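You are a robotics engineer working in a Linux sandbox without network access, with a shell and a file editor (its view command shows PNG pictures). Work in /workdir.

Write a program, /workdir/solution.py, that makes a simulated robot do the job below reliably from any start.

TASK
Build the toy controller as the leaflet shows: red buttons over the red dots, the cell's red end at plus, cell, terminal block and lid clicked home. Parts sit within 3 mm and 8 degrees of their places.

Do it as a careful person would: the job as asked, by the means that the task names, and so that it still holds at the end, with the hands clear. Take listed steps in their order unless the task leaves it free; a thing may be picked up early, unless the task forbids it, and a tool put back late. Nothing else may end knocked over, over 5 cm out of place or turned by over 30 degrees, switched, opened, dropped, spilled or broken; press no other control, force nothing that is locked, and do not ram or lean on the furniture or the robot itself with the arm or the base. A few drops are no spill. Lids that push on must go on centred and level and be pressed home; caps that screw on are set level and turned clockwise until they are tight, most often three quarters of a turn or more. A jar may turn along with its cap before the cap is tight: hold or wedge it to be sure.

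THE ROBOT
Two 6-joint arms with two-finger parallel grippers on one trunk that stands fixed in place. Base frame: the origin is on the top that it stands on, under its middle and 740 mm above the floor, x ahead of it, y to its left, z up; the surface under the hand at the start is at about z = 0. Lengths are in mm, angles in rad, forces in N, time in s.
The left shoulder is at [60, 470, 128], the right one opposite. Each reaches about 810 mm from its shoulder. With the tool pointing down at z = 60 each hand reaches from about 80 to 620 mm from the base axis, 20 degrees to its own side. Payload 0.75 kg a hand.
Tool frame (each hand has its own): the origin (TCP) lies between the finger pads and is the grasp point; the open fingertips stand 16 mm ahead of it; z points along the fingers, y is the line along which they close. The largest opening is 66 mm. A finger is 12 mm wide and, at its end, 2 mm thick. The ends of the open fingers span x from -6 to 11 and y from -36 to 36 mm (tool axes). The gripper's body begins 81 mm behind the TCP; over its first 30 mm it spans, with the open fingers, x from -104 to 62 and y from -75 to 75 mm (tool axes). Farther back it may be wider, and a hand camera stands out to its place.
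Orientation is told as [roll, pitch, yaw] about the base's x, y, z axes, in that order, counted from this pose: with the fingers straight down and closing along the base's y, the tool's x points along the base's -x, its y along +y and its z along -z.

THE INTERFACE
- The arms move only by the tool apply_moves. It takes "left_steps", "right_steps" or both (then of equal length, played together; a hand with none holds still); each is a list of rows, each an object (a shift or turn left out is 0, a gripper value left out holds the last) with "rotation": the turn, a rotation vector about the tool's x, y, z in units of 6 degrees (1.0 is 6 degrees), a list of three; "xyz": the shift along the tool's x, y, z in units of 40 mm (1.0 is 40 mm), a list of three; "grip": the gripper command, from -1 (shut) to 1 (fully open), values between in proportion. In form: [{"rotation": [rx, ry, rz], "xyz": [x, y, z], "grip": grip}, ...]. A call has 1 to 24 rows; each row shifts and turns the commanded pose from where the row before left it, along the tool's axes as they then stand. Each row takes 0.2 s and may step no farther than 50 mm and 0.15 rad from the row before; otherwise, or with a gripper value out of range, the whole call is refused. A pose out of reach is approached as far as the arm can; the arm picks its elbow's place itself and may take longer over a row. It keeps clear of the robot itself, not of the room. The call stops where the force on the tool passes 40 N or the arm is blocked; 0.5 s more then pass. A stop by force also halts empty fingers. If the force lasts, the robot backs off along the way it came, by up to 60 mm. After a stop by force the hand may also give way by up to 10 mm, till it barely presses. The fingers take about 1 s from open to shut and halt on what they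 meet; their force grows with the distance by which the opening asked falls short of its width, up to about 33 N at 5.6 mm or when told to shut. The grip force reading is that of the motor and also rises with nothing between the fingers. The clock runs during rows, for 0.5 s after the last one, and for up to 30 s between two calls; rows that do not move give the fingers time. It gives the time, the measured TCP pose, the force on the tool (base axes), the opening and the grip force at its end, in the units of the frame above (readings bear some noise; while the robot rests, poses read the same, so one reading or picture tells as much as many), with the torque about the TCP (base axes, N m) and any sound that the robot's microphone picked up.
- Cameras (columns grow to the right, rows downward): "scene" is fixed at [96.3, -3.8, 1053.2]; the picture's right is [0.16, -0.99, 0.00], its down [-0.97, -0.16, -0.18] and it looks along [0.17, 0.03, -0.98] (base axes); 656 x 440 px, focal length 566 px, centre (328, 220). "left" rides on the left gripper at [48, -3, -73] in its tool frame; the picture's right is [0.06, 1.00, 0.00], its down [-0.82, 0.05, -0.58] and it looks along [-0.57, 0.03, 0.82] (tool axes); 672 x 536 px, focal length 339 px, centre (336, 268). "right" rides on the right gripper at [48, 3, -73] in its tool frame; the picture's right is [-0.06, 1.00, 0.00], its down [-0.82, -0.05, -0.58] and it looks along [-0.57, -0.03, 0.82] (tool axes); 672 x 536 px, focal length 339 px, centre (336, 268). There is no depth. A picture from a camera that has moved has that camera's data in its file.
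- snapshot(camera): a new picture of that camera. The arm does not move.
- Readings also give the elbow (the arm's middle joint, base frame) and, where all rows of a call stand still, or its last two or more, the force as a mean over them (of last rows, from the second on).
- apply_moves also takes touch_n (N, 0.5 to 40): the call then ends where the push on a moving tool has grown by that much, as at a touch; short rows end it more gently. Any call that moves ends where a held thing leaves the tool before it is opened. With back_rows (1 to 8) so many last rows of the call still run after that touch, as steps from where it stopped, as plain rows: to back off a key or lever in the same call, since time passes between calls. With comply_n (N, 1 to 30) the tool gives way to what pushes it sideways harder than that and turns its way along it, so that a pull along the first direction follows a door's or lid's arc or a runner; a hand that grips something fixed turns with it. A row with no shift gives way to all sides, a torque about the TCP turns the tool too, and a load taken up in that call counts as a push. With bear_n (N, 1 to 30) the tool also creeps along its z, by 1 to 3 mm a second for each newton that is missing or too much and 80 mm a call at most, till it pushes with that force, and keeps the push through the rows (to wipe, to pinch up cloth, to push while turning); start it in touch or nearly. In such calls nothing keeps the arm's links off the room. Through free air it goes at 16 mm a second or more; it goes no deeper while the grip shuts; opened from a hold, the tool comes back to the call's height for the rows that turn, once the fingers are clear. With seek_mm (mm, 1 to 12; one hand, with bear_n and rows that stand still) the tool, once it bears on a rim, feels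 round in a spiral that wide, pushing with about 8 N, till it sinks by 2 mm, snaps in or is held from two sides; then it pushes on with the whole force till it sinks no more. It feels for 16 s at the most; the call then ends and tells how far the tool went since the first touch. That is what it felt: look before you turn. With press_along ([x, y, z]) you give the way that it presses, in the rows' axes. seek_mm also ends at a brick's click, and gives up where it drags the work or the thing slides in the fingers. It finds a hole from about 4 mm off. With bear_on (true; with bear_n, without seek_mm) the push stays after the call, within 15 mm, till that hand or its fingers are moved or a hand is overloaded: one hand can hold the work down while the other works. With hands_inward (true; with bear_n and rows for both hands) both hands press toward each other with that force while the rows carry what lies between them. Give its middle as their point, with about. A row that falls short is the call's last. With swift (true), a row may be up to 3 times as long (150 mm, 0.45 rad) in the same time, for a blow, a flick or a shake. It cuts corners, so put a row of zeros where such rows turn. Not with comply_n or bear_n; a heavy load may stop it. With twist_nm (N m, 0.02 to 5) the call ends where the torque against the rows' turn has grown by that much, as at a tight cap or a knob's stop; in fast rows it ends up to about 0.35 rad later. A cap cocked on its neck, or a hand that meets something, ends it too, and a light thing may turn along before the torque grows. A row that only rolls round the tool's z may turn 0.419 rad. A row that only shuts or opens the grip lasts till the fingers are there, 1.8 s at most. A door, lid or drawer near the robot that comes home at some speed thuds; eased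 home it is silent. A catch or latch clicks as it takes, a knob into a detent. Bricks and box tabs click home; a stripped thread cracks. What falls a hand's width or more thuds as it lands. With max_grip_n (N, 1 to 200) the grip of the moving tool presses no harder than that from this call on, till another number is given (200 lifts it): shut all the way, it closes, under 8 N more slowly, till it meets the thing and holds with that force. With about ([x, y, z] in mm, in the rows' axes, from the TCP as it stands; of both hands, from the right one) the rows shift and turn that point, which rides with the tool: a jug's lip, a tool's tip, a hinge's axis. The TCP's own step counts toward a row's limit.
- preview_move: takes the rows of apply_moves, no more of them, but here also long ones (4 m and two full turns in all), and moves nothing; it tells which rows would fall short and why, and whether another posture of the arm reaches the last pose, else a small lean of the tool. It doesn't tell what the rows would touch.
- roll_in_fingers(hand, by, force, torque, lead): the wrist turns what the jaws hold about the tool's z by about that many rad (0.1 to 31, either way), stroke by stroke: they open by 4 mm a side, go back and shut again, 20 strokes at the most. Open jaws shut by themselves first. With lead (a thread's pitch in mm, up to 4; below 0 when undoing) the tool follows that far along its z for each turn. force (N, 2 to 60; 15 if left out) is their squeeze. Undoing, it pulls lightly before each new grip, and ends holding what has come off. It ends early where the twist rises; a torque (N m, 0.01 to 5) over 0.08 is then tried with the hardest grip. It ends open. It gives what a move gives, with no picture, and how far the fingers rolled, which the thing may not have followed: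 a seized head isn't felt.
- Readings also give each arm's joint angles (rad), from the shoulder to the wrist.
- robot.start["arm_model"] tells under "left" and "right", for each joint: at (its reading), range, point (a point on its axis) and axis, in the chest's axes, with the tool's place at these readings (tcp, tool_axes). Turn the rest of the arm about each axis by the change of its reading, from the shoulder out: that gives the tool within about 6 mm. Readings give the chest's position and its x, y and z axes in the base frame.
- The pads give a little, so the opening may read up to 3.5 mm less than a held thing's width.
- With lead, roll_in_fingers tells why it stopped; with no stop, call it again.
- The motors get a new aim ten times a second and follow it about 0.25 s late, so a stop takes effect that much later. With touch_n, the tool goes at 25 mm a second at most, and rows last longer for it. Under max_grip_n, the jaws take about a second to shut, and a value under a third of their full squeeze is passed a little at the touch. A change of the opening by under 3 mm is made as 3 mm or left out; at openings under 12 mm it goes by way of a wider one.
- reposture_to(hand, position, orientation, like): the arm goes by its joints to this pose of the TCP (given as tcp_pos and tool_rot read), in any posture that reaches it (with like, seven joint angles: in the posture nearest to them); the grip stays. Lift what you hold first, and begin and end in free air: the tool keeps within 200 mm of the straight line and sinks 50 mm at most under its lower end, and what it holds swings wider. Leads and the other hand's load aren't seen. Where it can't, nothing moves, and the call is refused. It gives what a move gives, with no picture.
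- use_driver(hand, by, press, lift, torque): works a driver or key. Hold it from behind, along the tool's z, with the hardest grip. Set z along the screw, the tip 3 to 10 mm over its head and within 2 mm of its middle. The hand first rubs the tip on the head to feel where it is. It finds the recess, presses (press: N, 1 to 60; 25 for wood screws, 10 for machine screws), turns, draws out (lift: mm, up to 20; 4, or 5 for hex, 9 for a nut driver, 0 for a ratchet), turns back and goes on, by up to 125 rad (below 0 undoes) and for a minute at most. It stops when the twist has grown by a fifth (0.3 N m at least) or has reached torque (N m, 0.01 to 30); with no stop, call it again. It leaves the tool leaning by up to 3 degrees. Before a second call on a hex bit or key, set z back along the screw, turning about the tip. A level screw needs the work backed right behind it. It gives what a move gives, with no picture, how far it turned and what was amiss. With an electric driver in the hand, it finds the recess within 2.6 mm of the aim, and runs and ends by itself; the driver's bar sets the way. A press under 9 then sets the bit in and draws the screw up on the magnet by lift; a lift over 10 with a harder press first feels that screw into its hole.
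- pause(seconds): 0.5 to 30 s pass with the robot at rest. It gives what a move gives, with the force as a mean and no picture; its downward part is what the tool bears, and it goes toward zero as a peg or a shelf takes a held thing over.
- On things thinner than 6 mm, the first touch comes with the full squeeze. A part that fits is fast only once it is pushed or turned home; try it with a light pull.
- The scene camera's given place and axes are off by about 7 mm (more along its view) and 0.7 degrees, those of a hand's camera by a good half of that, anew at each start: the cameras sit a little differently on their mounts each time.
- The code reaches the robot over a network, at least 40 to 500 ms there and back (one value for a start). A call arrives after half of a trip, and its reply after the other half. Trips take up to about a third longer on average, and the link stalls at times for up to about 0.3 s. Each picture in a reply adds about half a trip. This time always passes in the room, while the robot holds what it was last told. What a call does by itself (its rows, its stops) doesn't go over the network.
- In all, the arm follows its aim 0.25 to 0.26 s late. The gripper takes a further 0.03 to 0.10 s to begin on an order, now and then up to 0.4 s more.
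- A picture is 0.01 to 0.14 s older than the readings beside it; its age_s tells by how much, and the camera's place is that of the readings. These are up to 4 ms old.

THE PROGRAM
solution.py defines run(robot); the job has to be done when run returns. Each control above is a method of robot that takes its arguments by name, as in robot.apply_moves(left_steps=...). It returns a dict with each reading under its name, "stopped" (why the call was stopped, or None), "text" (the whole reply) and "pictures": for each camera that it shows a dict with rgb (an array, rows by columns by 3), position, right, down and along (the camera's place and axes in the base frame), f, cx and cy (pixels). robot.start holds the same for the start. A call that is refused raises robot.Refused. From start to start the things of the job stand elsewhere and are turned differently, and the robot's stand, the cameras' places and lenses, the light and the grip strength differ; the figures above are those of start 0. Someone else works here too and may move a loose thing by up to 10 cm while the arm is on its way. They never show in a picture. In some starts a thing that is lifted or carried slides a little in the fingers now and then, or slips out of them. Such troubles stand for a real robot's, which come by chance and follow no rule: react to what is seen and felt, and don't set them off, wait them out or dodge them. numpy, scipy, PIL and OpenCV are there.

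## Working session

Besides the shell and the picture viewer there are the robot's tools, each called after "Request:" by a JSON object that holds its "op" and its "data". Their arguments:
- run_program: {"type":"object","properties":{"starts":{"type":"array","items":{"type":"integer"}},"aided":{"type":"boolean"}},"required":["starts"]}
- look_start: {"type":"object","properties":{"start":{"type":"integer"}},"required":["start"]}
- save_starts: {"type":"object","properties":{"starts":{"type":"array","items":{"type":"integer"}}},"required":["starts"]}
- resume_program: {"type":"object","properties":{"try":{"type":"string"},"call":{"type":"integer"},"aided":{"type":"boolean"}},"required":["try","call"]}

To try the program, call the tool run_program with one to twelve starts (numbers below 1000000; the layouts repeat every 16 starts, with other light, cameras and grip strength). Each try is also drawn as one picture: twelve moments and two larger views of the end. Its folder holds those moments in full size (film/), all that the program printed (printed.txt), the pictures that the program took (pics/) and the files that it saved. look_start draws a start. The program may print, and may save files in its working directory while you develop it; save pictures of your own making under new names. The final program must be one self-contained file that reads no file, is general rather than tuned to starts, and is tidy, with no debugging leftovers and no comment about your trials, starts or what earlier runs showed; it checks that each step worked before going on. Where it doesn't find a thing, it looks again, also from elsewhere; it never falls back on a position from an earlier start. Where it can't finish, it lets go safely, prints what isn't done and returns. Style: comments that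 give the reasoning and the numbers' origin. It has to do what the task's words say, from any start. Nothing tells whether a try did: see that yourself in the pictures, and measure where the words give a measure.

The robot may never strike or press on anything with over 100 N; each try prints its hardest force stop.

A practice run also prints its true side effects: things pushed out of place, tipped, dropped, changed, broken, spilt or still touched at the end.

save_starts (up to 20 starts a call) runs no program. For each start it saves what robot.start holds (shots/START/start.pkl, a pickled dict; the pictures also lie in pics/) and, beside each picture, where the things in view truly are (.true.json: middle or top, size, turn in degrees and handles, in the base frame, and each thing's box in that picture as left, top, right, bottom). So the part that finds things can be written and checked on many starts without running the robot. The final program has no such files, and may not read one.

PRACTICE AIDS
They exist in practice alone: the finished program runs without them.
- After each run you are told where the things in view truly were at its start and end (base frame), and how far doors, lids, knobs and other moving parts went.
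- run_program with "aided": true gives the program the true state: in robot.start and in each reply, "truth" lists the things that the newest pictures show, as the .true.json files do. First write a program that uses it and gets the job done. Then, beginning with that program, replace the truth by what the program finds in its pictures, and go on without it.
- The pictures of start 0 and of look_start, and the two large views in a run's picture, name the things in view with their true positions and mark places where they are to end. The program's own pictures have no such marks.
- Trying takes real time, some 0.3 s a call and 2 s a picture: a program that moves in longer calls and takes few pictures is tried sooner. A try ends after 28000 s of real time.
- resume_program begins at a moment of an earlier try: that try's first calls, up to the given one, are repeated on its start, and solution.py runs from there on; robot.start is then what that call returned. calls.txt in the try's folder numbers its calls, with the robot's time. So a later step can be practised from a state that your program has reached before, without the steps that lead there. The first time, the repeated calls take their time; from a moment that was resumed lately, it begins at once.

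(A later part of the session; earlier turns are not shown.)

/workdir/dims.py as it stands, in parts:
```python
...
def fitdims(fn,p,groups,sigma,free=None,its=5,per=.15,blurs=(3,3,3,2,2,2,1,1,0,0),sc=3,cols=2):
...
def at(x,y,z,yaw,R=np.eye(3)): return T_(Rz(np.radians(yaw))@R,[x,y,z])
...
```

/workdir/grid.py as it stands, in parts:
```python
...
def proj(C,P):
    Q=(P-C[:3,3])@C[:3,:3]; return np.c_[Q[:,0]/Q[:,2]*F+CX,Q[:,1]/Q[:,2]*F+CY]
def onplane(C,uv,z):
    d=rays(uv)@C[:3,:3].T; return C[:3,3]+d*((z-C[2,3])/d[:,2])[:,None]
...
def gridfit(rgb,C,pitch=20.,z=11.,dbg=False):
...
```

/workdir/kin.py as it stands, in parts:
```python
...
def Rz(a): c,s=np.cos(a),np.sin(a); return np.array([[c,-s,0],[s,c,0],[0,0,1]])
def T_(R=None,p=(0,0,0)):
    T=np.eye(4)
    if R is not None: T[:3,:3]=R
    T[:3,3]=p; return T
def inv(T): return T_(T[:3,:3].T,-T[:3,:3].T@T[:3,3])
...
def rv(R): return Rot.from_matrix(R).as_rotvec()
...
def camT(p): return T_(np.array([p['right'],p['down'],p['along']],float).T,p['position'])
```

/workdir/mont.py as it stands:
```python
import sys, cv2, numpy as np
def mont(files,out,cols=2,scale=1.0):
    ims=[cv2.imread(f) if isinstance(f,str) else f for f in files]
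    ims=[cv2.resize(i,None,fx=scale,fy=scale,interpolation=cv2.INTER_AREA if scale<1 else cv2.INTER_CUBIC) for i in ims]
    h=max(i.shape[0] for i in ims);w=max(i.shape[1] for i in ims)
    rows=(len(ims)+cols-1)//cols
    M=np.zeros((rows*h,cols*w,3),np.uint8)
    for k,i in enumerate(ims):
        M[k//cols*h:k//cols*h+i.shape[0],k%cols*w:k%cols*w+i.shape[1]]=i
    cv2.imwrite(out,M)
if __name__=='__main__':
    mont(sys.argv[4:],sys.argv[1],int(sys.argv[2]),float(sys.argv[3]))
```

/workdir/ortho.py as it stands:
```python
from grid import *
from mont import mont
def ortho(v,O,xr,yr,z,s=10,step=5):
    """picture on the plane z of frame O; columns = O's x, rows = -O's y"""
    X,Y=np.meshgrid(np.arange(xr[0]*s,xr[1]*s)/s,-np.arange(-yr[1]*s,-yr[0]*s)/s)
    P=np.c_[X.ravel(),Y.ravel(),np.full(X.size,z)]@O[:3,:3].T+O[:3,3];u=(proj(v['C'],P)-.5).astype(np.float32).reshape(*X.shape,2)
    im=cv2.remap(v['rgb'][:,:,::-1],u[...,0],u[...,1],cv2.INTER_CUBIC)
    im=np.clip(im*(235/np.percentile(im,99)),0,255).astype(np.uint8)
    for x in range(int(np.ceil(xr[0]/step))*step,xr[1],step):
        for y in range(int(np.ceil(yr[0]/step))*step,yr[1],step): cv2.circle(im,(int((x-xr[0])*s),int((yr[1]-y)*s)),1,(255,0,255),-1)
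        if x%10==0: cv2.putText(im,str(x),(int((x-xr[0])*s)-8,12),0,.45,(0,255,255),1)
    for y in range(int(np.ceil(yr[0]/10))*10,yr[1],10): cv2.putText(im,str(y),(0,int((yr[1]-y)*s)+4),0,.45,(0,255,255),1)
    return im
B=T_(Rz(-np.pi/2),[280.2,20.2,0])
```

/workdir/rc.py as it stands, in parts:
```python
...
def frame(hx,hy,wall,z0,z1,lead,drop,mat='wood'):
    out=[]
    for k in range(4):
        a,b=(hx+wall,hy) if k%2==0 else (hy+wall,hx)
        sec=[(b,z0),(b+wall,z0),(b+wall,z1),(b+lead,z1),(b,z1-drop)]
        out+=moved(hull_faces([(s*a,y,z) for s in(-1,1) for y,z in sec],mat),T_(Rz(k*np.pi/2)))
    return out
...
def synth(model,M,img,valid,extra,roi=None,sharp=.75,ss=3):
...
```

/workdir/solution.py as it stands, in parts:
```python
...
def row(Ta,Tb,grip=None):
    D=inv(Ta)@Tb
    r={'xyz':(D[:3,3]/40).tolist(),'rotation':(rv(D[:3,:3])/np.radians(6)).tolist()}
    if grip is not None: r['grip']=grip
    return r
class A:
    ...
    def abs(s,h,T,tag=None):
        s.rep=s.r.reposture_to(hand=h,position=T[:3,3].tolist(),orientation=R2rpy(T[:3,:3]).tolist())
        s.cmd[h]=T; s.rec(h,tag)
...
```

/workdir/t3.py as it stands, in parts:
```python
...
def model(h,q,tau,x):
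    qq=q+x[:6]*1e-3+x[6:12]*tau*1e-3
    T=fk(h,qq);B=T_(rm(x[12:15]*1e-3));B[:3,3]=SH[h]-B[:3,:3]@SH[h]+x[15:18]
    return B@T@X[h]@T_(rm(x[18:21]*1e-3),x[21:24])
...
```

```bash
cd /workdir
cat > t6.py <<'E'
from dims import *
rc_=__import__('rc');rc_.synth.__defaults__=(None,.65,3)
p=dict(c=58,hx=14.3,hy=5.3,wall=2.1,z0=3.5,z1=9.5,lead=1,drop=1.6,o=23,dot=30,dr=3,rl=27.8,rw=2,cy=-24,ry=8.3,rz=10.5,b0=28.3,b1=37.5,bw=6.9,bz=14.5,m0=25.5,m1=27,mz=12,px=33,thx=11.3,thy=5.8,twall=2.1,tz=8.4,ty=24)
fitdims(base,p,[(at(280.1,20.2,11,-90),(1,2,4,6,30,37,38))],[2,2,.3,.001,.001,.01],its=4,blurs=(1,1,0),sc=1,cols=1,per=.3)
E
python3 t6.py | cut -c1-500 > t6.out &
python3 - <<'E'
from ortho import *
ims=[]
for i in range(16):
    d=pickle.load(open(f'shots/{i}/start.pkl','rb'));p=d['pictures']['right'];C=camT(p);o=gridfit(p['rgb'],C)
    if o is None: print(i,None);continue
    G=o[0];f=p['rgb'].astype(float);m=(f[...,0]>1.5*f[...,1])&(f[...,0]>40)&(f[...,2]>.7*f[...,1]);m[200:]=0
    n,l,st,c=cv2.connectedComponentsWithStats(m.astype(np.uint8));P=onplane(G,c[1:][(st[1:,4]>20)&(st[1:,4]<150)]+.5,14.5)[:,:2]
    D=np.array([(a,s*58+b) for s in(-1,1) for a,b in((30,0),(-30,0),(0,30),(0,-30))])
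    c=(P[:,None]-D).reshape(-1,2);v=(np.linalg.norm(c[:,None]-c,axis=2)<3).sum(1);b=c[np.linalg.norm(c-c[v.argmax()],axis=1)<3].mean(0)
    W=onplane(C,proj(G,np.r_[b,14][None]),14)[0]
    print(i,o[1],o[2],v.max(),((b+10)%20-10).round(1),W.round(),np.degrees(rv(G[:3,:3]@C[:3,:3].T)).round(1))
    if i in(0,1,2,3,4,5,8,11): ims.append(ortho(dict(rgb=p['rgb'],C=G),T_(Rz(-np.pi/2),[*b,0]),(-220,400),(-100,330),17,1.5,50))
mont(ims[:4],'v/b.png',2)
E
wait; cat t6.out
```

```text
0 3904 3914 6 [0.1 0.2] [292.  25.  14.] [-0.5  1.2  3.1]
1 1602 3110 4 [-1.3 -2.3] [291. -94.  14.] [-1.7  0.5  0.2]
2 1093 2184 3 [ 1.8 -1.3] [281. -25.  14.] [-4.4  2.  -2.3]
3 3621 3621 8 [0.4 0.2] [286. -98.  14.] [2.1 0.6 1.6]
4 None
5 1408 2670 3 [1.9 0.2] [278. -28.  14.] [-5.2  1.3 -1.3]
6 3422 3454 5 [0.1 0.2] [288.  18.  14.] [0.6 0.6 1.2]
7 2045 2053 7 [0.4 0.2] [286. -43.  14.] [ 1.4  0.7 -3.7]
8 2962 2965 8 [0.2 0.2] [287. -79.  14.] [-0.4  1.7  2.3]
9 None
10 1690 3241 3 [-0.3 -2.3] [290. -90.  14.] [-1.9  0.6 -2.7]
11 None
12 2154 2180 8 [0.1 0.1] [293. -76.  14.] [-1.5  1.6 -0.2]
13 3784 3796 6 [0.2 0.2] [296. -48.  14.] [ 2.   1.8 -1.3]
14 None
15 2836 2836 8 [0.1 0. ] [283. -38.  14.] [0.6 1.  1. ]
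[280.15  20.29  10.52] [ -0.29   0.03 -90.01]
31.5 {'c': 58.0, 'hx': 14.23, 'hy': 5.24, 'wall': 2.17, 'z0': 3.79, 'z1': 9.44, 'lead': 0.99, 'drop': 1.59, 'o': 23.01, 'dot': 29.99, 'dr': 3.02, 'rl': 27.77, 'rw': 1.99, 'cy': -23.99, 'ry': 8.38, 'rz': 10.43, 'b0': 28.38, 'b1': 37.64, 'bw': 6.87, 'bz': 14.41, 'm0': 25.66, 'm1': 26.82, 'mz': 12.43, 'px': 33.18, 'thx': 11.26, 'thy': 5.79, 'twall': 2.12, 'tz': 8.47, 'ty': 23.96}
29.86 {'c': 58.0, 'hx': 14.22, 'hy': 5.23, 'wall': 2.18, 'z0': 3.81, 'z1': 9.43, 'lead': 1.0, 'drop': 1.62, 'o': 23.01, 'dot': 30.0, 'dr': 3.03, 'rl': 27.76, 'rw': 2.01, 'cy': -23.98, 'ry': 8.39, 'rz': 10.42, 'b0': 28.4, 'b1': 37.66, 'bw': 6.88, 'bz': 14.39, 'm0': 25.79, 'm1': 26.65, 'mz': 12.79, 'px': 33.22, 'thx': 11.24, 'thy': 5.78, 'twall': 2.14, 'tz': 8.48, 'ty': 23.97}
29.4 {'c': 58.01, 'hx': 14.22, 'hy': 5.23, 'wall': 2.18, 'z0': 3.8, 'z1': 9.42, 'lead': 1.0, 'drop': 1.63, 'o': 23.01, 'dot': 30.0, 'dr': 3.03, 'rl': 27.76, 'rw': 2.01, 'cy': -23.98, 'ry': 8.39, 'rz': 10.4, 'b0': 28.42, 'b1': 37.69, 'bw': 6.88, 'bz': 14.31, 'm0': 25.85, 'm1': 26.52, 'mz': 13.05, 'px': 33.26, 'thx': 11.23, 'thy': 5.78, 'twall': 2.14, 'tz': 8.46, 'ty': 23.97}
29.19 {'c': 58.01, 'hx': 14.23, 'hy': 5.23, 'wall': 2.18, 'z0': 3.79, 'z1': 9.41, 'lead': 1.0, 'drop': 1.64, 'o': 23.01, 'dot': 30.0, 'dr': 3.03, 'rl': 27.76, 'rw': 2.01, 'cy': -23.98, 'ry': 8.39, 'rz': 10.37, 'b0': 28.45, 'b1': 37.71, 'bw': 6.88, 'bz': 14.24, 'm0': 25.87, 'm1': 26.48, 'mz': 13.25, 'px': 33.29, 'thx': 11.24, 'thy': 5.78, 'twall': 2.13, 'tz': 8.45, 'ty': 23.98}
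```

View /workdir/v/b.png

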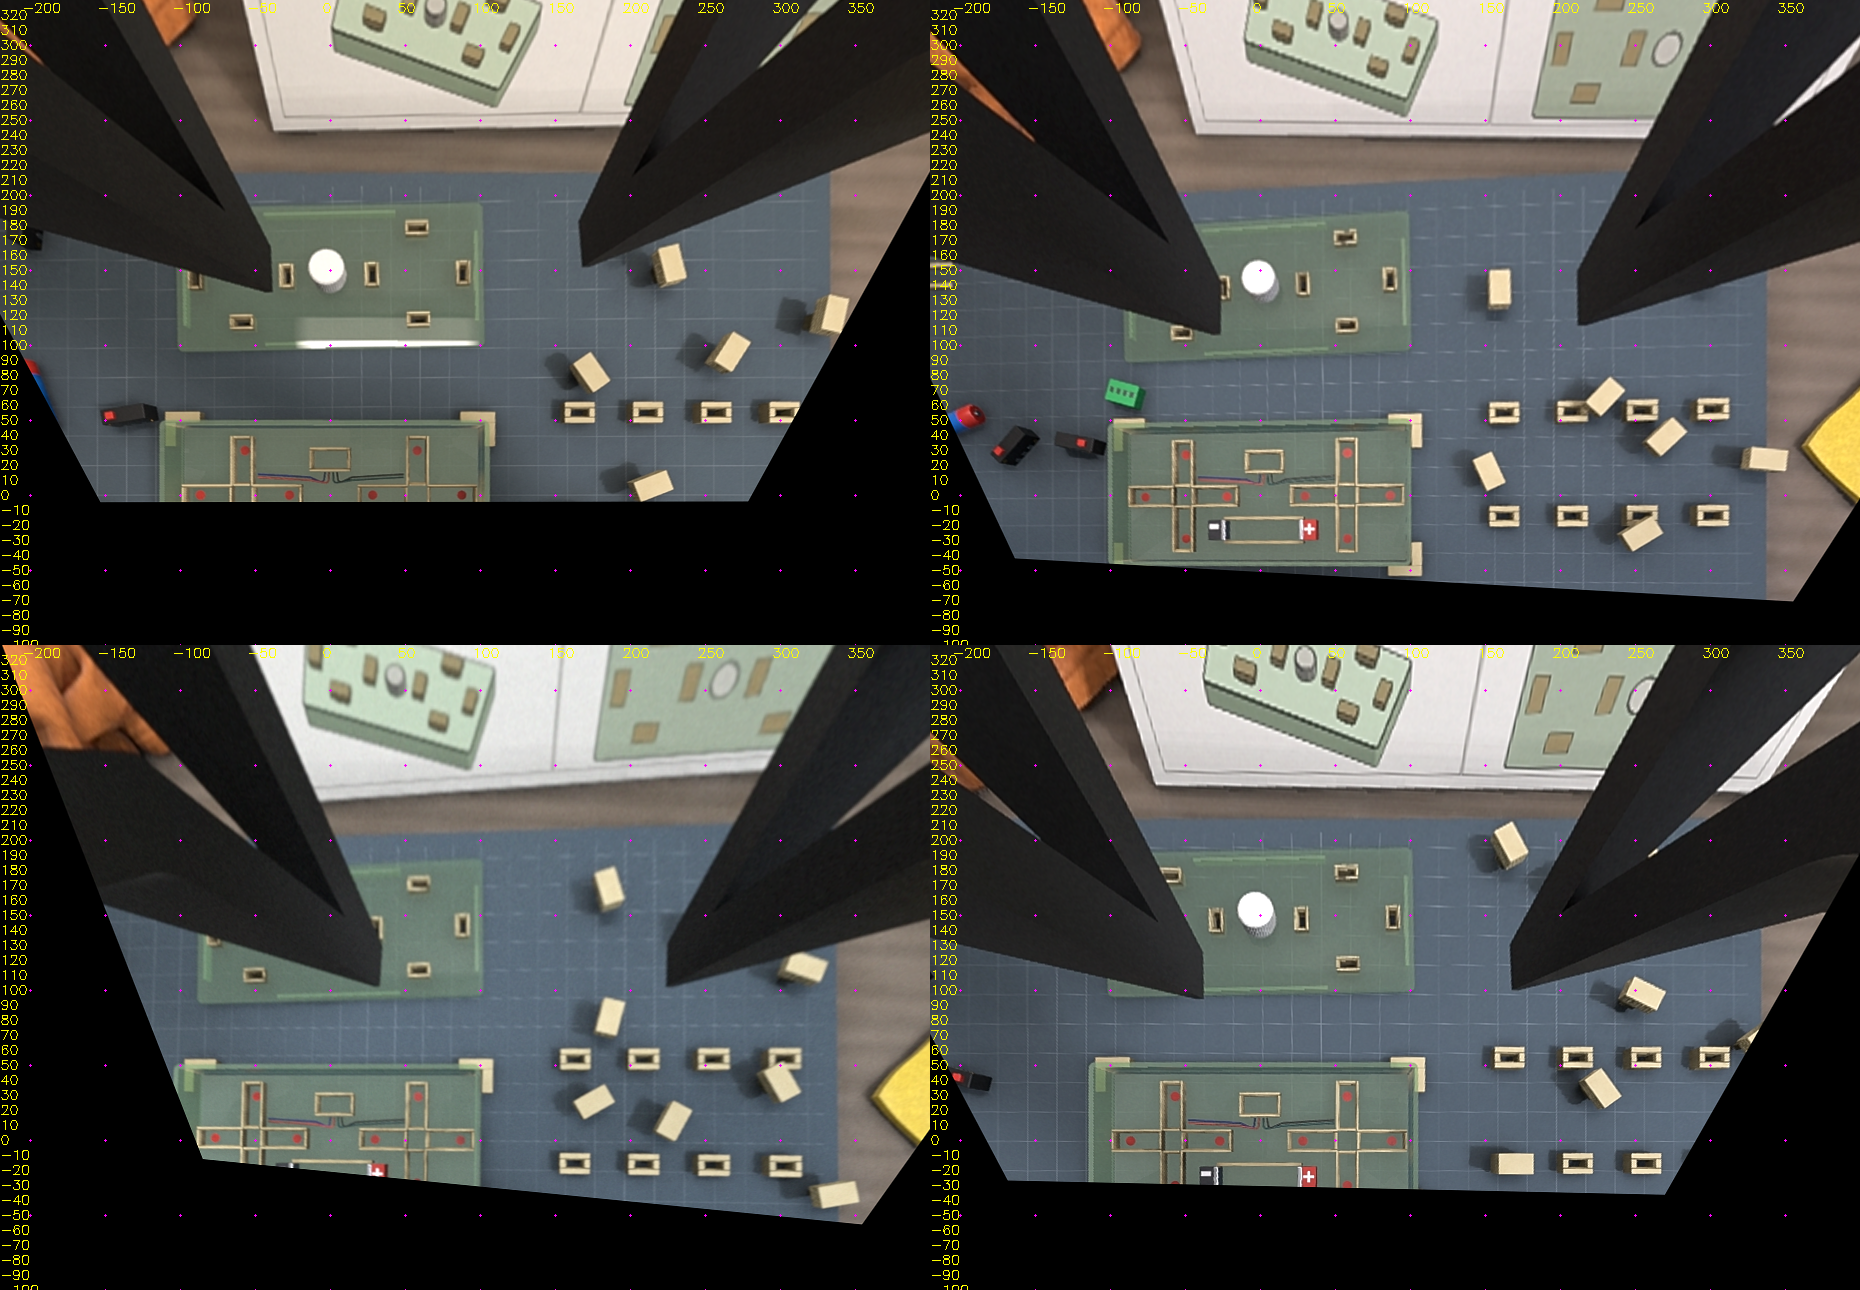

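```bash
cd /workdir
df -h . | tail -1; mkdir -p src; cat > src/a_geometry.py <<'E'
"""Builds the toy controller: cell, terminal block, eight switches, lid, eight key pads.

Everything is reckoned in the frame of the mat: origin on the table under the middle of the
controller's housing, X to the robot's right, Y away from it, Z up; mm and rad.
"""
import itertools

import cv2
import numpy as np
from scipy.spatial import ConvexHull
from scipy.spatial.transform import Rotation


# ----------------------------------------------------------------------------- poses

def rot(vector):
    return Rotation.from_rotvec(vector).as_matrix()


def rotvec(matrix):
    return Rotation.from_matrix(matrix).as_rotvec()


def rx(a):
    c, s = np.cos(a), np.sin(a)
    return np.array([[1, 0, 0], [0, c, -s], [0, s, c]])


def ry(a):
    c, s = np.cos(a), np.sin(a)
    return np.array([[c, 0, s], [0, 1, 0], [-s, 0, c]])


def rz(a):
    c, s = np.cos(a), np.sin(a)
    return np.array([[c, -s, 0], [s, c, 0], [0, 0, 1]])


def pose(place=(0, 0, 0), axes=np.eye(3)):
    result = np.eye(4)
    result[:3, :3], result[:3, 3] = axes, place
    return result


def inverse(T):
    return pose(-T[:3, :3].T @ T[:3, 3], T[:3, :3].T)


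def apply(T, points):
    return np.asarray(points) @ T[:3, :3].T + T[:3, 3]


def shifted(T, by):
    return pose(T[:3, 3] + by, T[:3, :3])


def nudged(T, step):
    """T moved by step[:3] and turned about its own origin by step[3:], in the outer axes."""
    return pose(T[:3, 3] + step[:3], rot(step[3:]) @ T[:3, :3])


def difference(a, b):
    """The step that nudges b onto a."""
    return np.r_[a[:3, 3] - b[:3, 3], rotvec(a[:3, :3] @ b[:3, :3].T)]


def norm(vector, axis=-1):
    return np.linalg.norm(vector, axis=axis)


UP = np.array([0, 0, 1.0])
DEG = np.pi / 180


# ----------------------------------------------------------------------------- the arms' build

# Shoulders, link lengths and joint ranges are those of robot.start["arm_model"]. The left arm
# counts its three roll joints the other way round; here both are counted like the right one.
SHOULDER = {"left": np.array([60, 470, 128.0]), "right": np.array([60, -470, 128.0])}
JOINT_SIGN = {"left": np.array([-1, 1, 1, -1, 1, -1]), "right": np.ones(6)}
UPPER_ARM, FOREARM, HAND = np.array([59.55, 0, 300]), 300.0, 199.8
# The elbow is straight at 0.2 rad and the wrist at 0; both are kept bent.
JOINT_LOW = np.array([-3.0, -1.75, 0.42, -3.0, 0.15, -3.0])
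JOINT_HIGH = np.array([3.0, 1.17, 3.05, 3.0, 2.14, 3.0])
FINGERS_DOWN = np.diag([-1.0, 1, -1])


def chain(side, q):
    """The tool's pose in the robot's frame, with each joint's axis and a point on it."""
    shoulder, waist = SHOULDER[side], rz(q[0])
    upper = waist @ ry(q[1])
    elbow, fore = shoulder + upper @ UPPER_ARM, upper @ ry(q[2])
    wrist, rolled = elbow + FOREARM * fore[:, 2], fore @ rz(q[3])
    tool = rolled @ ry(q[4]) @ rz(q[5])
    axes = np.array([UP, waist[:, 1], waist[:, 1], fore[:, 2], rolled[:, 1], tool[:, 2]])
    return pose(wrist + HAND * tool[:, 2], tool), axes, np.array([shoulder] * 2 + [elbow] + [wrist] * 3)


def solve_joints(side, T):
    """Elbow-up joint angles for tool poses (..., 4, 4) in the robot's frame; NaN out of reach."""
    x, y, z = np.moveaxis(T[..., :3, 3] - HAND * T[..., :3, 2] - SHOULDER[side], -1, 0)
    waist, out = np.arctan2(y, x), np.hypot(x, y)
    upper, crank = norm(UPPER_ARM), np.arctan2(UPPER_ARM[0], UPPER_ARM[2])
    cosine = (out ** 2 + z ** 2 - upper ** 2 - FOREARM ** 2) / (2 * upper * FOREARM)
    bend = np.arccos(np.where(abs(cosine) <= 1, cosine, np.nan))
    lift = np.arctan2(out, z) - np.arctan2(FOREARM * np.sin(bend), upper + FOREARM * np.cos(bend))
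    cw, sw, ce, se = np.cos(waist), np.sin(waist), np.cos(lift + bend), np.sin(lift + bend)
    fore = np.stack([np.stack([cw * ce, sw * ce, -se], -1), np.stack([-sw, cw, 0 * cw], -1),
                     np.stack([cw * se, sw * se, ce], -1)], -2)
    M = fore @ T[..., :3, :3]
    return np.stack([waist, lift - crank, bend + crank, np.arctan2(M[..., 1, 2], M[..., 0, 2]),
                     np.arccos(np.clip(M[..., 2, 2], -1, 1)), np.arctan2(M[..., 2, 1], -M[..., 2, 0])], -1)


def joint_loads(side, q):
    """Rough torque of the arm's own weight on each joint (N m), for links of 0.8, 0.7 and 0.9 kg."""
    tool, axes, at = chain(side, q)
    loads = np.zeros(6)
    for middle, mass, n in (((at[1] + at[2]) / 2, 0.8, 2), ((at[2] + at[3]) / 2, 0.7, 3),
                            (at[3] + 90 * tool[:3, 2], 0.9, 6)):
        lever = (middle - at[:n]) / 1000
        loads[:n] += 9.81 * mass * (axes[:n, 1] * lever[:, 0] - axes[:n, 0] * lever[:, 1])
    return loads
E
cat > src/b_shapes.py <<'E'


# ----------------------------------------------------------------------------- shapes
# A shape is a list of flat faces (corners, outward normal, material). All sizes below were
# measured by matching renderings to hand-camera pictures, with the mat's grid as the scale.

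def span(half, middle=0):
    return middle - half, middle + half


def hull(material, points):
    points, faces = np.array(points, float), []
    for plane in np.unique(ConvexHull(points).equations.round(5) + 0.0, axis=0):
        corners = points[abs(points @ plane[:3] + plane[3]) < 5e-3]
        spokes = corners - corners.mean(0)
        order = np.argsort(np.arctan2(spokes @ np.cross(plane[:3], spokes[0]), spokes @ spokes[0]))
        faces.append((corners[order], plane[:3], material))
    return faces


def block(material, xs, ys, zs):
    return hull(material, list(itertools.product(xs, ys, zs)))


def ring(middle, radius, axis, n):
    t = np.arange(n) * 2 * np.pi / n
    return np.array(middle) + np.roll(np.c_[0 * t, radius * np.cos(t), radius * np.sin(t)], axis, 1)


def rod(material, middle, radius, axis, ends, n=20):
    return hull(material, np.vstack([ring(middle + np.eye(3)[axis] * end, radius, axis, n) for end in ends]))


def spot(material, middle, radius, axis, sign=1, n=10):
    """A round mark on a face whose normal is +-axis."""
    return [(ring(middle, radius, axis, n)[::sign], sign * np.eye(3)[axis], material)]


def moved(faces, T):
    return [(apply(T, corners), T[:3, :3] @ normal, material) for corners, normal, material in faces]


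def socket(half_x, half_y, wall, bottom, top, lead, drop):
    """Four wooden walls round an opening, whose mouth widens by `lead` over its last `drop` mm."""
    faces = []
    for k in range(4):
        along, inner = (half_x + wall, half_y) if k % 2 == 0 else (half_y + wall, half_x)
        section = [(inner, bottom), (inner + wall, bottom), (inner + wall, top), (inner + lead, top),
                   (inner, top - drop)]
        side = hull("wood", [(x, y, z) for x in span(along) for y, z in section])
        faces += moved(side, pose(axes=rz(k * np.pi / 2)))
    return faces


class Model:
    """A shape made ready for rendering. Faces of one material and direction share one shade."""

    def __init__(self, faces):
        most = max(len(face[0]) for face in faces)
        self.faces = faces
        self.corners = np.array([np.vstack([c] + [c[-1:]] * (most - len(c))) for c, _, _ in faces])
        self.points = np.unique(self.corners.reshape(-1, 3).round(2), axis=0)
        self.normals = np.array([normal for _, normal, _ in faces])
        self.offsets = (self.normals * self.corners[:, 0]).sum(1)
        keys = [(material, *np.round(normal * 2.2).astype(int)) for _, normal, material in faces]
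        shades = sorted(set(keys))
        self.shade = np.array([shades.index(key) + 1 for key in keys])
        self.materials = [None] + [key[0] for key in shades]


MAT_TOP, FLOOR, POCKET_TOP = 11.0, 14.0, 20.0
MAT_X, MAT_Y = span(330), (-75, 215)
GRID_PITCH = 20.0
# The eight arms of the two crosses, left cross first; each frame's x points away from its cross.
ARMS_OF_CROSSES = [pose([x, 0, 0], rz(k * np.pi / 2)) for x in (-58, 58) for k in range(4)]
DOTS = np.array([apply(arm, [30, 0, FLOOR]) for arm in ARMS_OF_CROSSES])
STANDS = [pose([165 + 45 * k, y, 0]) for y in (-15, 55) for k in range(4)]


def housing_faces():
    faces = moved(socket(11.25, 5.8, 2.15, FLOOR, 19, 1, 1.6), pose([0, 24, 0]))
    for arm, dot in zip(ARMS_OF_CROSSES, DOTS):
        faces += moved(socket(14.25, 5.25, 2.15, FLOOR, POCKET_TOP, 1, 1.6), arm @ pose([23, 0, 0]))
        faces += spot("red", dot + 0.3 * UP, 3.05, 2, n=16)
    for s, colour in ((-1, "black"), (1, "red")):
        faces += block("wood", span(27.8), span(1, -24 + 8.4 * s), (FLOOR, 21))
        faces += block(colour, (28.4 * s, 37.7 * s), span(6.9, -24), (FLOOR, 24.8))
        contact = [(25.8, FLOOR), (28.4, FLOOR), (28.4, 24.8), (26.6, 24.8), (25.8, 23.6)]
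        faces += hull("metal", [(s * x, y, z) for y in span(6.9, -24) for x, z in contact])
    for xs, ys in ((span(3.5, 33.2), span(1, -24)), (span(1, 33.2), span(3.5, -24)),
                   (span(3.3, -33.2), span(1.6, -21.6))):
        faces += block("white", xs, ys, (24, 25))
    return faces


# Each part's frame is in the middle of its body, z up and x along its length as it is fitted.
def switch_faces():
    faces = block("black", span(13.9), span(4.85), span(7.9))
    faces += block("red", span(2.45, 7), span(2.2), (7, 10.5))
    for x in (-5, 1.5, 8):
        faces += block("metal", span(1.7, x), span(5.15), (-7.5, -3.6))
    for s in (-1, 1):
        faces += spot("brass", (11, 4.9 * s, 5), 1.6, 1, s) + spot("brass", (-11, 4.9 * s, -5), 1.6, 1, s)
    return faces


def terminal_faces():
    """Screws on top; the wire holes face -y, toward the wires in the housing."""
    faces = block("green", span(10.9), span(5.4), span(7.4))
    for x in (-7.5, -2.5, 2.5, 7.5):
        faces += block("metal", span(1.55, x), (-5.6, -5), (-2.2, 2))
        faces += spot("metal", (x, 0, 7.5), 2.1, 2)
    return faces


def pad_faces():
    return block("wood", span(11), span(6.5), span(4)) + block("wood", span(5), span(2), (-16, -3))


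def cell_faces():
    return rod("blue", (0, 0, 0), 7.05, 0, (-24.7, 14.8)) + rod("red", (0, 0, 0), 7.05, 0, (14.8, 24.7))


def lid_faces():
    """The knob and the collars of the slots; the plate is see-through. z = 0 is the plate's top."""
    faces = rod("white", (0, 0, 0), 10.9, 2, (0, 14.5), 24)
    for arm in ARMS_OF_CROSSES:
        faces += moved(socket(2.33, 5.35, 2.15, 0, 2.2, 1.2, 1.6), arm @ pose([30, 0, 0]))
    return faces


def finger_section(z):
    """(least x, greatest x, thickness) of a finger at the tool's z: it widens behind its tip."""
    back = TIP - z
    return -1.5 - 0.18 * back, 8.5 + 0.26 * back, 2 + 0.3 * back


def finger_faces(opening, length):
    faces = []
    for s in (-1, 1):
        sections = [(z, *finger_section(z)) for z in (TIP, TIP - length)]
        faces += hull("black", [(x, s * (opening / 2 + t), z) for z, x0, x1, thick in sections
                                for x in (x0, x1) for t in (0, thick)])
    return faces


TIP, TIP_MIDDLE, WIDE_OPEN = 15.8, 3.5, 66.0
HOUSING = Model(housing_faces())
E
cat > src/c_render.py <<'E'


# ----------------------------------------------------------------------------- pictures and rendering

FOCAL, CENTRE, SIZE = 339.0, np.array([336.0, 268.0]), (672, 536)     # the hand cameras' lens


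def blur(image, sigma):
    return cv2.GaussianBlur(image, (0, 0), sigma, borderType=cv2.BORDER_REPLICATE) if sigma else image


def grow(mask, by):
    return cv2.dilate(mask.astype(np.uint8), np.ones((2 * by + 1,) * 2, np.uint8)) > 0


def rays(pixels):
    return np.c_[(np.asarray(pixels) - CENTRE) / FOCAL, np.ones(len(pixels))]


def project(camera, points):
    local = apply(inverse(camera), points)
    return local[..., :2] / np.maximum(local[..., 2:], 1e-3) * FOCAL + CENTRE


def on_plane(camera, pixels, height):
    """Where these pixels' rays meet a level plane (very far off for rays that don't go down)."""
    directions = rays(pixels) @ camera[:3, :3].T
    return camera[:3, 3] + directions * ((height - camera[2, 3]) / np.minimum(directions[:, 2:], -1e-3))


def render(model, M, window=(0, 0, *SIZE), scale=1.0):
    """Shade number and 1/depth over a window of the picture, for the model at M in the camera's frame."""
    x0, y0, x1, y1 = window
    X, Y = ((((np.arange(round((b - a) * scale)) + 0.5) / scale + a - c) / FOCAL).astype(np.float32)
            for a, b, c in ((x0, x1, CENTRE[0]), (y0, y1, CENTRE[1])))
    shades, nearness = np.zeros((len(Y), len(X)), np.uint8), np.zeros((len(Y), len(X)), np.float32)
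    corners, normals = apply(M, model.corners), model.normals @ M[:3, :3].T
    offsets = model.offsets + normals @ M[:3, 3]
    front = np.nonzero((offsets < -1e-3) & (corners[..., 2].min(1) > 3))[0]
    corners, planes = corners[front], (normals[front] / offsets[front, None]).astype(np.float32)
    flat = corners[..., :2] / corners[..., 2:]
    columns = np.searchsorted(X, [flat[..., 0].min(1), flat[..., 0].max(1)])
    rows = np.searchsorted(Y, [flat[..., 1].min(1), flat[..., 1].max(1)])
    # Each edge bounds its face from the left or from the right; `cuts` is where, row by row.
    edges = np.cross(np.roll(corners, -1, 1), corners)
    slope = np.where(abs(edges[..., :1]) < 1e-6, 1e-6, edges[..., :1])
    cuts = -(edges[..., 1:2] * Y + edges[..., 2:] + 1e-3) / slope
    lefts, rights = np.where(slope > 0, cuts, -9).max(1), np.where(slope < 0, cuts, 9).min(1)
    for i in np.nonzero((columns[1] > columns[0]) & (rows[1] > rows[0]))[0]:
        u, v = slice(*columns[:, i]), slice(*rows[:, i])
        near = planes[i, 0] * X[u] + (planes[i, 1] * Y[v, None] + planes[i, 2])
        seen = (X[u] >= lefts[i, v, None]) & (X[u] <= rights[i, v, None]) & (near > nearness[v, u])
        np.copyto(nearness[v, u], near, where=seen)
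        shades[v, u][seen] = model.shade[front[i]]
    return shades, nearness


def window_round(camera, points, margin):
    local = apply(inverse(camera), points)
    pixels = project(camera, points)[local[:, 2] > 3]
    if not len(pixels):
        return None
    low, high = np.maximum(pixels.min(0) - margin, 0), np.minimum(pixels.max(0) + margin, SIZE)
    return (*low.astype(int), *high.astype(int)) if (high - low).min() > margin + 2 else None


def crop(image, window):
    return image[window[1]:window[3], window[0]:window[2]]


def imitate(model, where, view, soften):
    """Paints the model as the view's camera would see it, to be compared with the real picture.

    Nothing is assumed about the light: each shade gets the colour that suits the picture best, and
    the background is carried in from round the outline. Both pictures are blurred by `soften`.
    """
    window = window_round(view.camera, apply(where, model.points), 8 + 3 * soften)
    if window is None:
        return None
    shades, nearness = render(model, inverse(view.camera) @ where, window, 3)
    real, usable = crop(view.rgb, window), crop(view.usable, window)
    present = np.nonzero(np.bincount(shades.ravel())[1:])[0] + 1
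    if not len(present):
        return None
    sigma = np.hypot(0.7, soften)       # 0.7 px is the cameras' own blur
    cover = [cv2.resize((shades == k).view(np.uint8) * np.uint8(255), real.shape[1::-1],
                        interpolation=cv2.INTER_AREA).astype(np.float32) / 255 for k in present]
    outside = ((blur(sum(cover), 0.6 * sigma + 0.4) < 0.03) & usable).astype(np.float32)
    cover = np.stack([blur(c, sigma) for c in cover], -1)
    solid = cover.sum(-1)
    used = (solid > 0.02) & (blur(usable.astype(np.float32), sigma) > 0.97)
    if used.sum() < 30:
        return None
    known = np.dstack([real * outside[..., None], outside])
    known = blur(known, 2.5) + 0.02 * cv2.blur(known, (25, 25))
    behind = (1 - solid)[..., None] * known[..., :3] / (known[..., 3:] + 1e-9)
    real = blur(real, soften)
    A, wanted, weight = cover[used], (real - behind)[used], np.ones(used.sum(), np.float32)
    for _ in range(2):
        weighted = A * weight[:, None]
        colours = np.linalg.solve(weighted.T @ A + 0.3 * np.eye(len(present)),
                                  weighted.T @ wanted + 0.3 * wanted.sum(0) / A.sum()).astype(np.float32)
        misfit = ((wanted - A @ colours) ** 2).sum(1)
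        weight = 1 / (1 + misfit / (4 * np.median(misfit) + 1))
    return dict(real=real, painted=cover @ colours + behind, used=used, window=window, solid=solid,
                nearness=nearness[1::3, 1::3], shades=shades[1::3, 1::3])


def pull_of_view(model, where, view, soften):
    """Normal equations for the nudge of the model that makes its painting more like the picture."""
    shown = imitate(model, where, view, soften)
    if shown is None:
        return np.zeros((6, 6)), np.zeros(6)
    reach = 2 * int(2 * np.hypot(1, soften)) + 1
    nearness = cv2.dilate(shown["nearness"], np.ones((reach, reach), np.uint8))
    gx, gy = (cv2.Sobel(shown["painted"], -1, a, 1 - a, ksize=1) / 2 for a in (1, 0))
    contrast = (gx * gx + gy * gy).sum(-1)
    edge = shown["used"] & (nearness > 0) & (contrast > 0.5)
    if edge.sum() < 10:
        return np.zeros((6, 6)), np.zeros(6)
    ray = rays(np.argwhere(edge)[:, ::-1] + 0.5 + shown["window"][:2])
    near, axes = nearness[edge][:, None], view.camera[:3, :3]
    lever = apply(view.camera, ray / near) - where[:3, 3]
    J = 0
    for k, gradient in enumerate((gx, gy)):
        flow = (axes[:, k] - ray[:, k:k + 1] * axes[:, 2]) * FOCAL * near
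        J = J - gradient[edge][..., None] * np.c_[flow, np.cross(lever, flow)][:, None]
    error = (shown["real"] - shown["painted"])[edge]
    misfit = (error ** 2).sum(1)
    # Glare, shadows and stray things count little; neighbouring pixels are not independent.
    weight = 1 / (np.median(misfit) + 0.05 * contrast[edge] + 2 + misfit / 3) / (6 + 6 * soften ** 2)
    J = J.reshape(-1, 6)
    weighted = J.T * np.repeat(weight, 3)
    return weighted @ J, weighted @ error.ravel()


def fit(model, where, views, doubt, softens=(2, 2, 1, 1, 0, 0), expected=None):
    """Refines a model's pose on the views. `doubt` is how far it may stray from the expected pose.

    Returns the pose and its covariance.
    """
    expected = where if expected is None else expected
    prior = np.diag(1 / np.array(doubt, float) ** 2)
    for soften in softens:
        H, g = prior.copy(), prior @ difference(expected, where)
        for view in views:
            more_H, more_g = pull_of_view(model, where, view, soften)
            H, g = H + more_H, g + more_g
        # The colours adapt to a misplaced model and so damp each step; 1.25 makes up for it.
        where = nudged(where, 1.25 * np.linalg.solve(H, g))
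    return where, np.linalg.inv(H)


# ----------------------------------------------------------------------------- the mat's grid

def line_points(rgb, where):
    """Sub-pixel points on thin bright lines, with the lines' normals."""
    light = blur(np.log(rgb.sum(2) + 18), 1.3)
    gx, gy = cv2.Sobel(light, -1, 1, 0, ksize=1) / 2, cv2.Sobel(light, -1, 0, 1, ksize=1) / 2
    xx, yy = cv2.Sobel(light, -1, 2, 0, ksize=1), cv2.Sobel(light, -1, 0, 2, ksize=1)
    xy = cv2.Sobel(gx, -1, 0, 1, ksize=1) / 2
    strength = np.maximum(np.hypot((xx - yy) / 2, xy) - (xx + yy) / 2, 0)
    angle = np.arctan2(blur(-2 * xy * strength, 3), blur((yy - xx) * strength, 3)) / 2
    nx, ny = np.cos(angle), np.sin(angle)
    curve = xx * nx * nx + 2 * xy * nx * ny + yy * ny * ny
    peak = -(gx * nx + gy * ny) / np.minimum(curve, -1e-6)
    found = (curve < -0.007) & (abs(peak) < 0.55) & where
    _, labels, stats, _ = cv2.connectedComponentsWithStats(found.view(np.uint8))
    found &= stats[labels, cv2.CC_STAT_AREA] >= 12
    normals = np.c_[nx[found], ny[found]]
    return np.argwhere(found)[:, ::-1] + 0.5 + peak[found][:, None] * normals, normals


def settle_on_grid(camera, ray, family, widths):
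    """Moves the camera till the rays meet the nearest grid lines. Gives pose, misses (px), information."""
    across, n = np.eye(3)[family], np.arange(len(ray))
    for width in widths:
        direction = ray @ camera[:3, :3].T
        depth = (MAT_TOP - camera[2, 3]) / direction[:, 2]
        lever = direction * depth[:, None]
        miss = (lever[n, family] + camera[family, 3] + GRID_PITCH / 2) % GRID_PITCH - GRID_PITCH / 2
        slope = across - np.outer(direction[n, family] / direction[:, 2], UP)
        to_pixels = FOCAL / depth / norm((slope @ camera[:3, :3])[:, :2])
        J, miss = np.c_[slope, np.cross(lever, slope)] * to_pixels[:, None], miss * to_pixels
        weighted = J.T / (1 + (miss / width) ** 2) ** 2
        H = weighted @ J + np.diag([0.1] * 3 + [1e3] * 3)
        camera = nudged(camera, -np.linalg.solve(H, weighted @ miss))
    return camera, miss, H


def grid_guesses(camera, ray, planes):
    """Camera poses that suit the grid, for a reading that may be several degrees off."""
    for lean in itertools.product(np.arange(-3, 4) * 0.03, repeat=2):
        axes = rot([*lean, 0]) @ camera[:3, :3]
        normal = planes @ axes.T
        axes = rz(-np.angle(np.exp(4j * np.arctan2(normal[:, 1], normal[:, 0])).sum()) / 4) @ axes
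        normal, direction = planes @ axes.T, ray @ axes.T
        family = (abs(normal[:, 1]) > abs(normal[:, 0])).astype(int)
        # At the right height the lines of each family fall in step with the grid's pitch.
        heights = (camera[2, 3] - MAT_TOP) * np.exp(np.linspace(-0.15, 0.15, 31))
        turns = np.outer(heights, direction[np.arange(len(ray)), family] / -direction[:, 2]) / GRID_PITCH
        sums = np.array([np.exp(2j * np.pi * turns[:, family == k]).sum(1) for k in (0, 1)])
        best = np.argmax(abs(sums).sum(0))
        place = -np.angle(sums[:, best]) / (2 * np.pi) * GRID_PITCH
        place += np.round((camera[:2, 3] - place) / GRID_PITCH) * GRID_PITCH
        yield abs(sums[:, best]).sum(), pose([*place, heights[best] + MAT_TOP], axes)


def camera_from_grid(rgb, on_mat, camera, rough):
    """The camera's true pose (but for whole squares) and its covariance, or None."""
    pixels, normals = line_points(rgb, on_mat)
    near = norm(on_plane(camera, pixels, MAT_TOP) - camera[:3, 3]) < 2.5 * (camera[2, 3] - MAT_TOP)
    ray, normals = rays(pixels[near]), normals[near]
    if len(ray) < 200:
        return None
    planes = np.cross(ray, np.c_[-normals[:, 1], normals[:, 0], np.zeros(len(ray))])
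    guesses = [camera]
    if rough:
        few = slice(None, None, len(ray) // 300 + 1)
        guesses = [g for _, g in sorted(grid_guesses(camera, ray[few], planes[few]), key=lambda g: -g[0])[:4]]
    results = []
    for guess in guesses:
        normal = planes @ guess[:3, :3].T
        family = (abs(normal[:, 1]) > abs(normal[:, 0])).astype(int)
        results.append(settle_on_grid(guess, ray, family, (8, 5, 3, 2, 1, 0.7, 0.5, 0.5)))
    camera, miss, H = max(results, key=lambda result: (abs(result[1]) < 0.8).sum())
    if (abs(miss) < 0.8).mean() < 0.8:
        return None
    # Points along one line share their errors, so each counts as good to 1.5 px only.
    return camera, np.linalg.inv(H) * 1.5 ** 2


def bare_mat(rgb, usable, camera, slack):
    """Pixels that show the blue mat: the bluest wide stretch where the mat should be."""
    coarse = np.argwhere(np.ones((SIZE[1] // 4, SIZE[0] // 4)))[:, ::-1] * 4 + 2
    x, y, _ = on_plane(camera, coarse, MAT_TOP).T
    inside = (abs(x) < MAT_X[1] + slack) & (y > MAT_Y[0] - slack) & (y < MAT_Y[1] + slack)
    inside = np.kron(inside.reshape(SIZE[1] // 4, -1), np.ones((4, 4), bool)) & usable
    light = np.log(blur(rgb, 2) + 4)
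    blue, green = light[..., 2] - light[..., 0], light[..., 2] - light[..., 1]
    if inside.sum() < 3000:
        return np.zeros_like(usable)
    bluest = inside & (blue + green > np.percentile((blue + green)[inside], 80))
    return inside & (abs(blue - np.median(blue[bluest])) < 0.14) & (abs(green - np.median(green[bluest])) < 0.08)
E
cat > t7.py <<'E'
import pickle,time
exec(''.join(open(f'/workdir/src/{n}.py').read() for n in('a_geometry','b_shapes','c_render')))
from kin import camT
from mont import mont
np.set_printoptions(suppress=True,linewidth=200,precision=2)
X=pickle.load(open('X.pkl','rb'));ims=[]
Mount=pose([-40,-288,0],rz(np.pi/2))
for i in range(16):
  for h in('left','right'):
    p=pickle.load(open(f'shots/{i}/start.pkl','rb'))['pictures'][h];C=Mount@camT(p);rgb=p['rgb'].astype(np.float32)
    t0=time.time();us=~grow(render(Model(finger_faces(66,85)),inverse(X[h]))[0]>0,22)
    m=bare_mat(rgb,us,C,30);o=camera_from_grid(rgb,~grow(~m,3),C,True)
    print(i,h,m.sum(),np.median(rgb[m],0),None if o is None else (difference(o[0],C)*[1,1,1,57,57,57],np.sqrt(np.diag(o[1]))*[1,1,1,57,57,57]),round(time.time()-t0,2))
    if i in(4,7,9,14): ims.append(np.where(m[...,None],p['rgb']*[1,1,0],p['rgb']*us[...,None]).astype(np.uint8)[...,::-1])
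mont(ims,'v/a.png',4,.6)
E
python3 t7.py
```

```text
/dev/vda        252G  1.7G   80G   3% /
0 left 55810 [77. 91. 99.] (array([ -1.06, -12.44,  -6.51,   2.08,   3.57,  -1.03]), array([0.58, 1.11, 0.37, 0.19, 0.09, 0.03])) 0.06
0 right 86782 [82. 90. 96.] (array([ 1.03,  4.82,  0.02, -1.23, -0.53,  3.05]), array([0.19, 0.38, 0.08, 0.08, 0.03, 0.01])) 0.06
1 left 85961 [64. 70. 76.] (array([-1.49,  7.28, -1.95, -1.82, -0.41,  1.19]), array([0.19, 0.44, 0.11, 0.09, 0.03, 0.01])) 0.06
1 right 70482 [72. 80. 90.] (array([-3.69,  1.26,  3.92, -0.69,  1.96,  0.12]), array([0.33, 0.49, 0.15, 0.08, 0.04, 0.01])) 0.05
2 left 88029 [70. 82. 92.] (array([29.54,  2.63,  4.42, -1.09, -1.35,  3.86]), array([0.22, 0.52, 0.11, 0.1 , 0.04, 0.01])) 0.06
2 right 75651 [70. 82. 93.] (array([ 6.96,  6.5 ,  6.16, -0.71, -1.3 , -1.67]), array([0.28, 0.54, 0.18, 0.1 , 0.04, 0.01])) 0.05
3 left 71763 [68. 75. 83.] (array([16.08,  1.42,  3.41,  0.94,  2.85, -0.16]), array([0.36, 0.52, 0.2 , 0.09, 0.05, 0.02])) 0.05
3 right 79609 [ 81.  93. 106.] (array([-6.97,  6.49,  2.16, -0.61,  2.1 ,  1.64]), array([0.21, 0.37, 0.08, 0.07, 0.03, 0.01])) 0.06
4 left 60681 [65. 70. 72.] (array([-6.2 ,  7.21, -2.55,  1.15, -1.56, -2.07]), array([0.29, 0.69, 0.28, 0.12, 0.05, 0.02])) 0.05
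4 right 89788 [75. 80. 82.] (array([-0.64,  5.43,  4.36, -2.67,  2.24, -1.92]), array([0.18, 0.43, 0.08, 0.08, 0.03, 0.01])) 0.06
5 left 84666 [69. 80. 90.] (array([ 7.39,  1.88, -5.13,  1.87, -0.15, -2.65]), array([0.18, 0.44, 0.13, 0.09, 0.03, 0.01])) 0.06
5 right 78513 [77. 87. 95.] (array([ 1.83,  8.55,  3.99, -0.1 , -1.57, -0.7 ]), array([0.25, 0.55, 0.14, 0.11, 0.04, 0.01])) 0.06
6 left 74872 [62. 69. 76.] (array([-4.71, 25.96,  2.56, -3.33, -3.22,  0.04]), array([0.24, 0.59, 0.12, 0.12, 0.04, 0.01])) 0.05
6 right 79072 [72. 83. 94.] (array([  1.45, -12.89,  -1.59,  -0.64,   0.63,   1.19]), array([0.25, 0.45, 0.18, 0.09, 0.04, 0.02])) 0.06
7 left 72347 [70. 74. 72.] (array([-6.38,  3.68, -6.48,  1.67,  0.4 ,  1.37]), array([0.35, 0.59, 0.14, 0.12, 0.06, 0.02])) 0.05
7 right 79817 [77. 86. 88.] None 0.05
8 left 76998 [69. 75. 78.] (array([-6.7 ,  5.33, -6.02,  1.36,  2.59, -1.07]), array([0.26, 0.61, 0.15, 0.11, 0.04, 0.02])) 0.05
8 right 72451 [ 82.  93. 100.] (array([-1.15, -7.18, -1.47, -1.69, -0.33,  2.28]), array([0.23, 0.37, 0.09, 0.07, 0.03, 0.01])) 0.05
9 left 79262 [69. 78. 86.] (array([-7.05,  4.31, -5.53,  1.68, -0.28,  0.11]), array([0.25, 0.56, 0.14, 0.1 , 0.04, 0.02])) 0.06
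9 right 81789 [79. 82. 84.] (array([-3.68,  5.9 , 13.64, -4.9 ,  1.39,  0.27]), array([0.28, 0.5 , 0.1 , 0.09, 0.04, 0.01])) 0.05
10 left 74620 [58. 64. 66.] (array([ 13.93, -24.84,   1.18,  -0.03,  -1.57,   0.85]), array([0.31, 0.63, 0.16, 0.11, 0.05, 0.02])) 0.06
10 right 78815 [72. 87. 95.] (array([-6.72, -0.42,  2.55, -0.73,  1.55, -2.65]), array([0.24, 0.4 , 0.08, 0.08, 0.04, 0.01])) 0.06
11 left 71416 [80. 83. 87.] (array([-6.07, -4.43, -5.02, -0.54,  1.61,  1.36]), array([0.29, 0.64, 0.15, 0.13, 0.05, 0.02])) 0.05
11 right 84232 [89. 93. 98.] (array([-11.08,  -9.06,   0.52,  -2.86,  -0.88,   4.53]), array([0.19, 0.43, 0.11, 0.08, 0.03, 0.01])) 0.06
12 left 80695 [56. 60. 61.] (array([ -2.79, -12.96,  -2.21,  -1.01,   1.55,   2.08]), array([0.2 , 0.47, 0.1 , 0.09, 0.04, 0.01])) 0.05
12 right 70672 [104. 120. 130.] (array([-4.59,  3.82,  3.16, -1.61, -1.53, -0.22]), array([0.37, 0.51, 0.16, 0.09, 0.05, 0.02])) 0.05
13 left 82246 [71. 78. 87.] (array([12.05,  6.04, -5.34,  0.73, -2.72,  4.46]), array([0.2 , 0.48, 0.12, 0.1 , 0.04, 0.01])) 0.05
13 right 81370 [76. 86. 97.] (array([-17.17,  20.19,   5.97,  -1.72,   1.97,  -1.28]), array([0.2 , 0.39, 0.07, 0.08, 0.03, 0.01])) 0.05
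14 left 87166 [62. 71. 74.] (array([ 9.27,  2.85, -0.45,  0.74, -1.44,  2.91]), array([0.22, 0.57, 0.14, 0.11, 0.04, 0.02])) 0.06
14 right 81048 [81. 88. 87.] (array([ 8.22,  5.24,  2.82, -0.98,  0.41,  4.41]), array([0.24, 0.46, 0.12, 0.09, 0.04, 0.01])) 0.05
15 left 76299 [67. 74. 81.] (array([10.59,  3.27,  0.21,  1.02, -0.67,  4.51]), array([0.36, 0.65, 0.18, 0.13, 0.07, 0.02])) 0.05
15 right 86693 [ 92.  96. 108.] (array([-13.97,  12.77,  -0.88,  -1.03,   0.61,   1.  ]), array([0.35, 0.48, 0.14, 0.08, 0.05, 0.01])) 0.05
```

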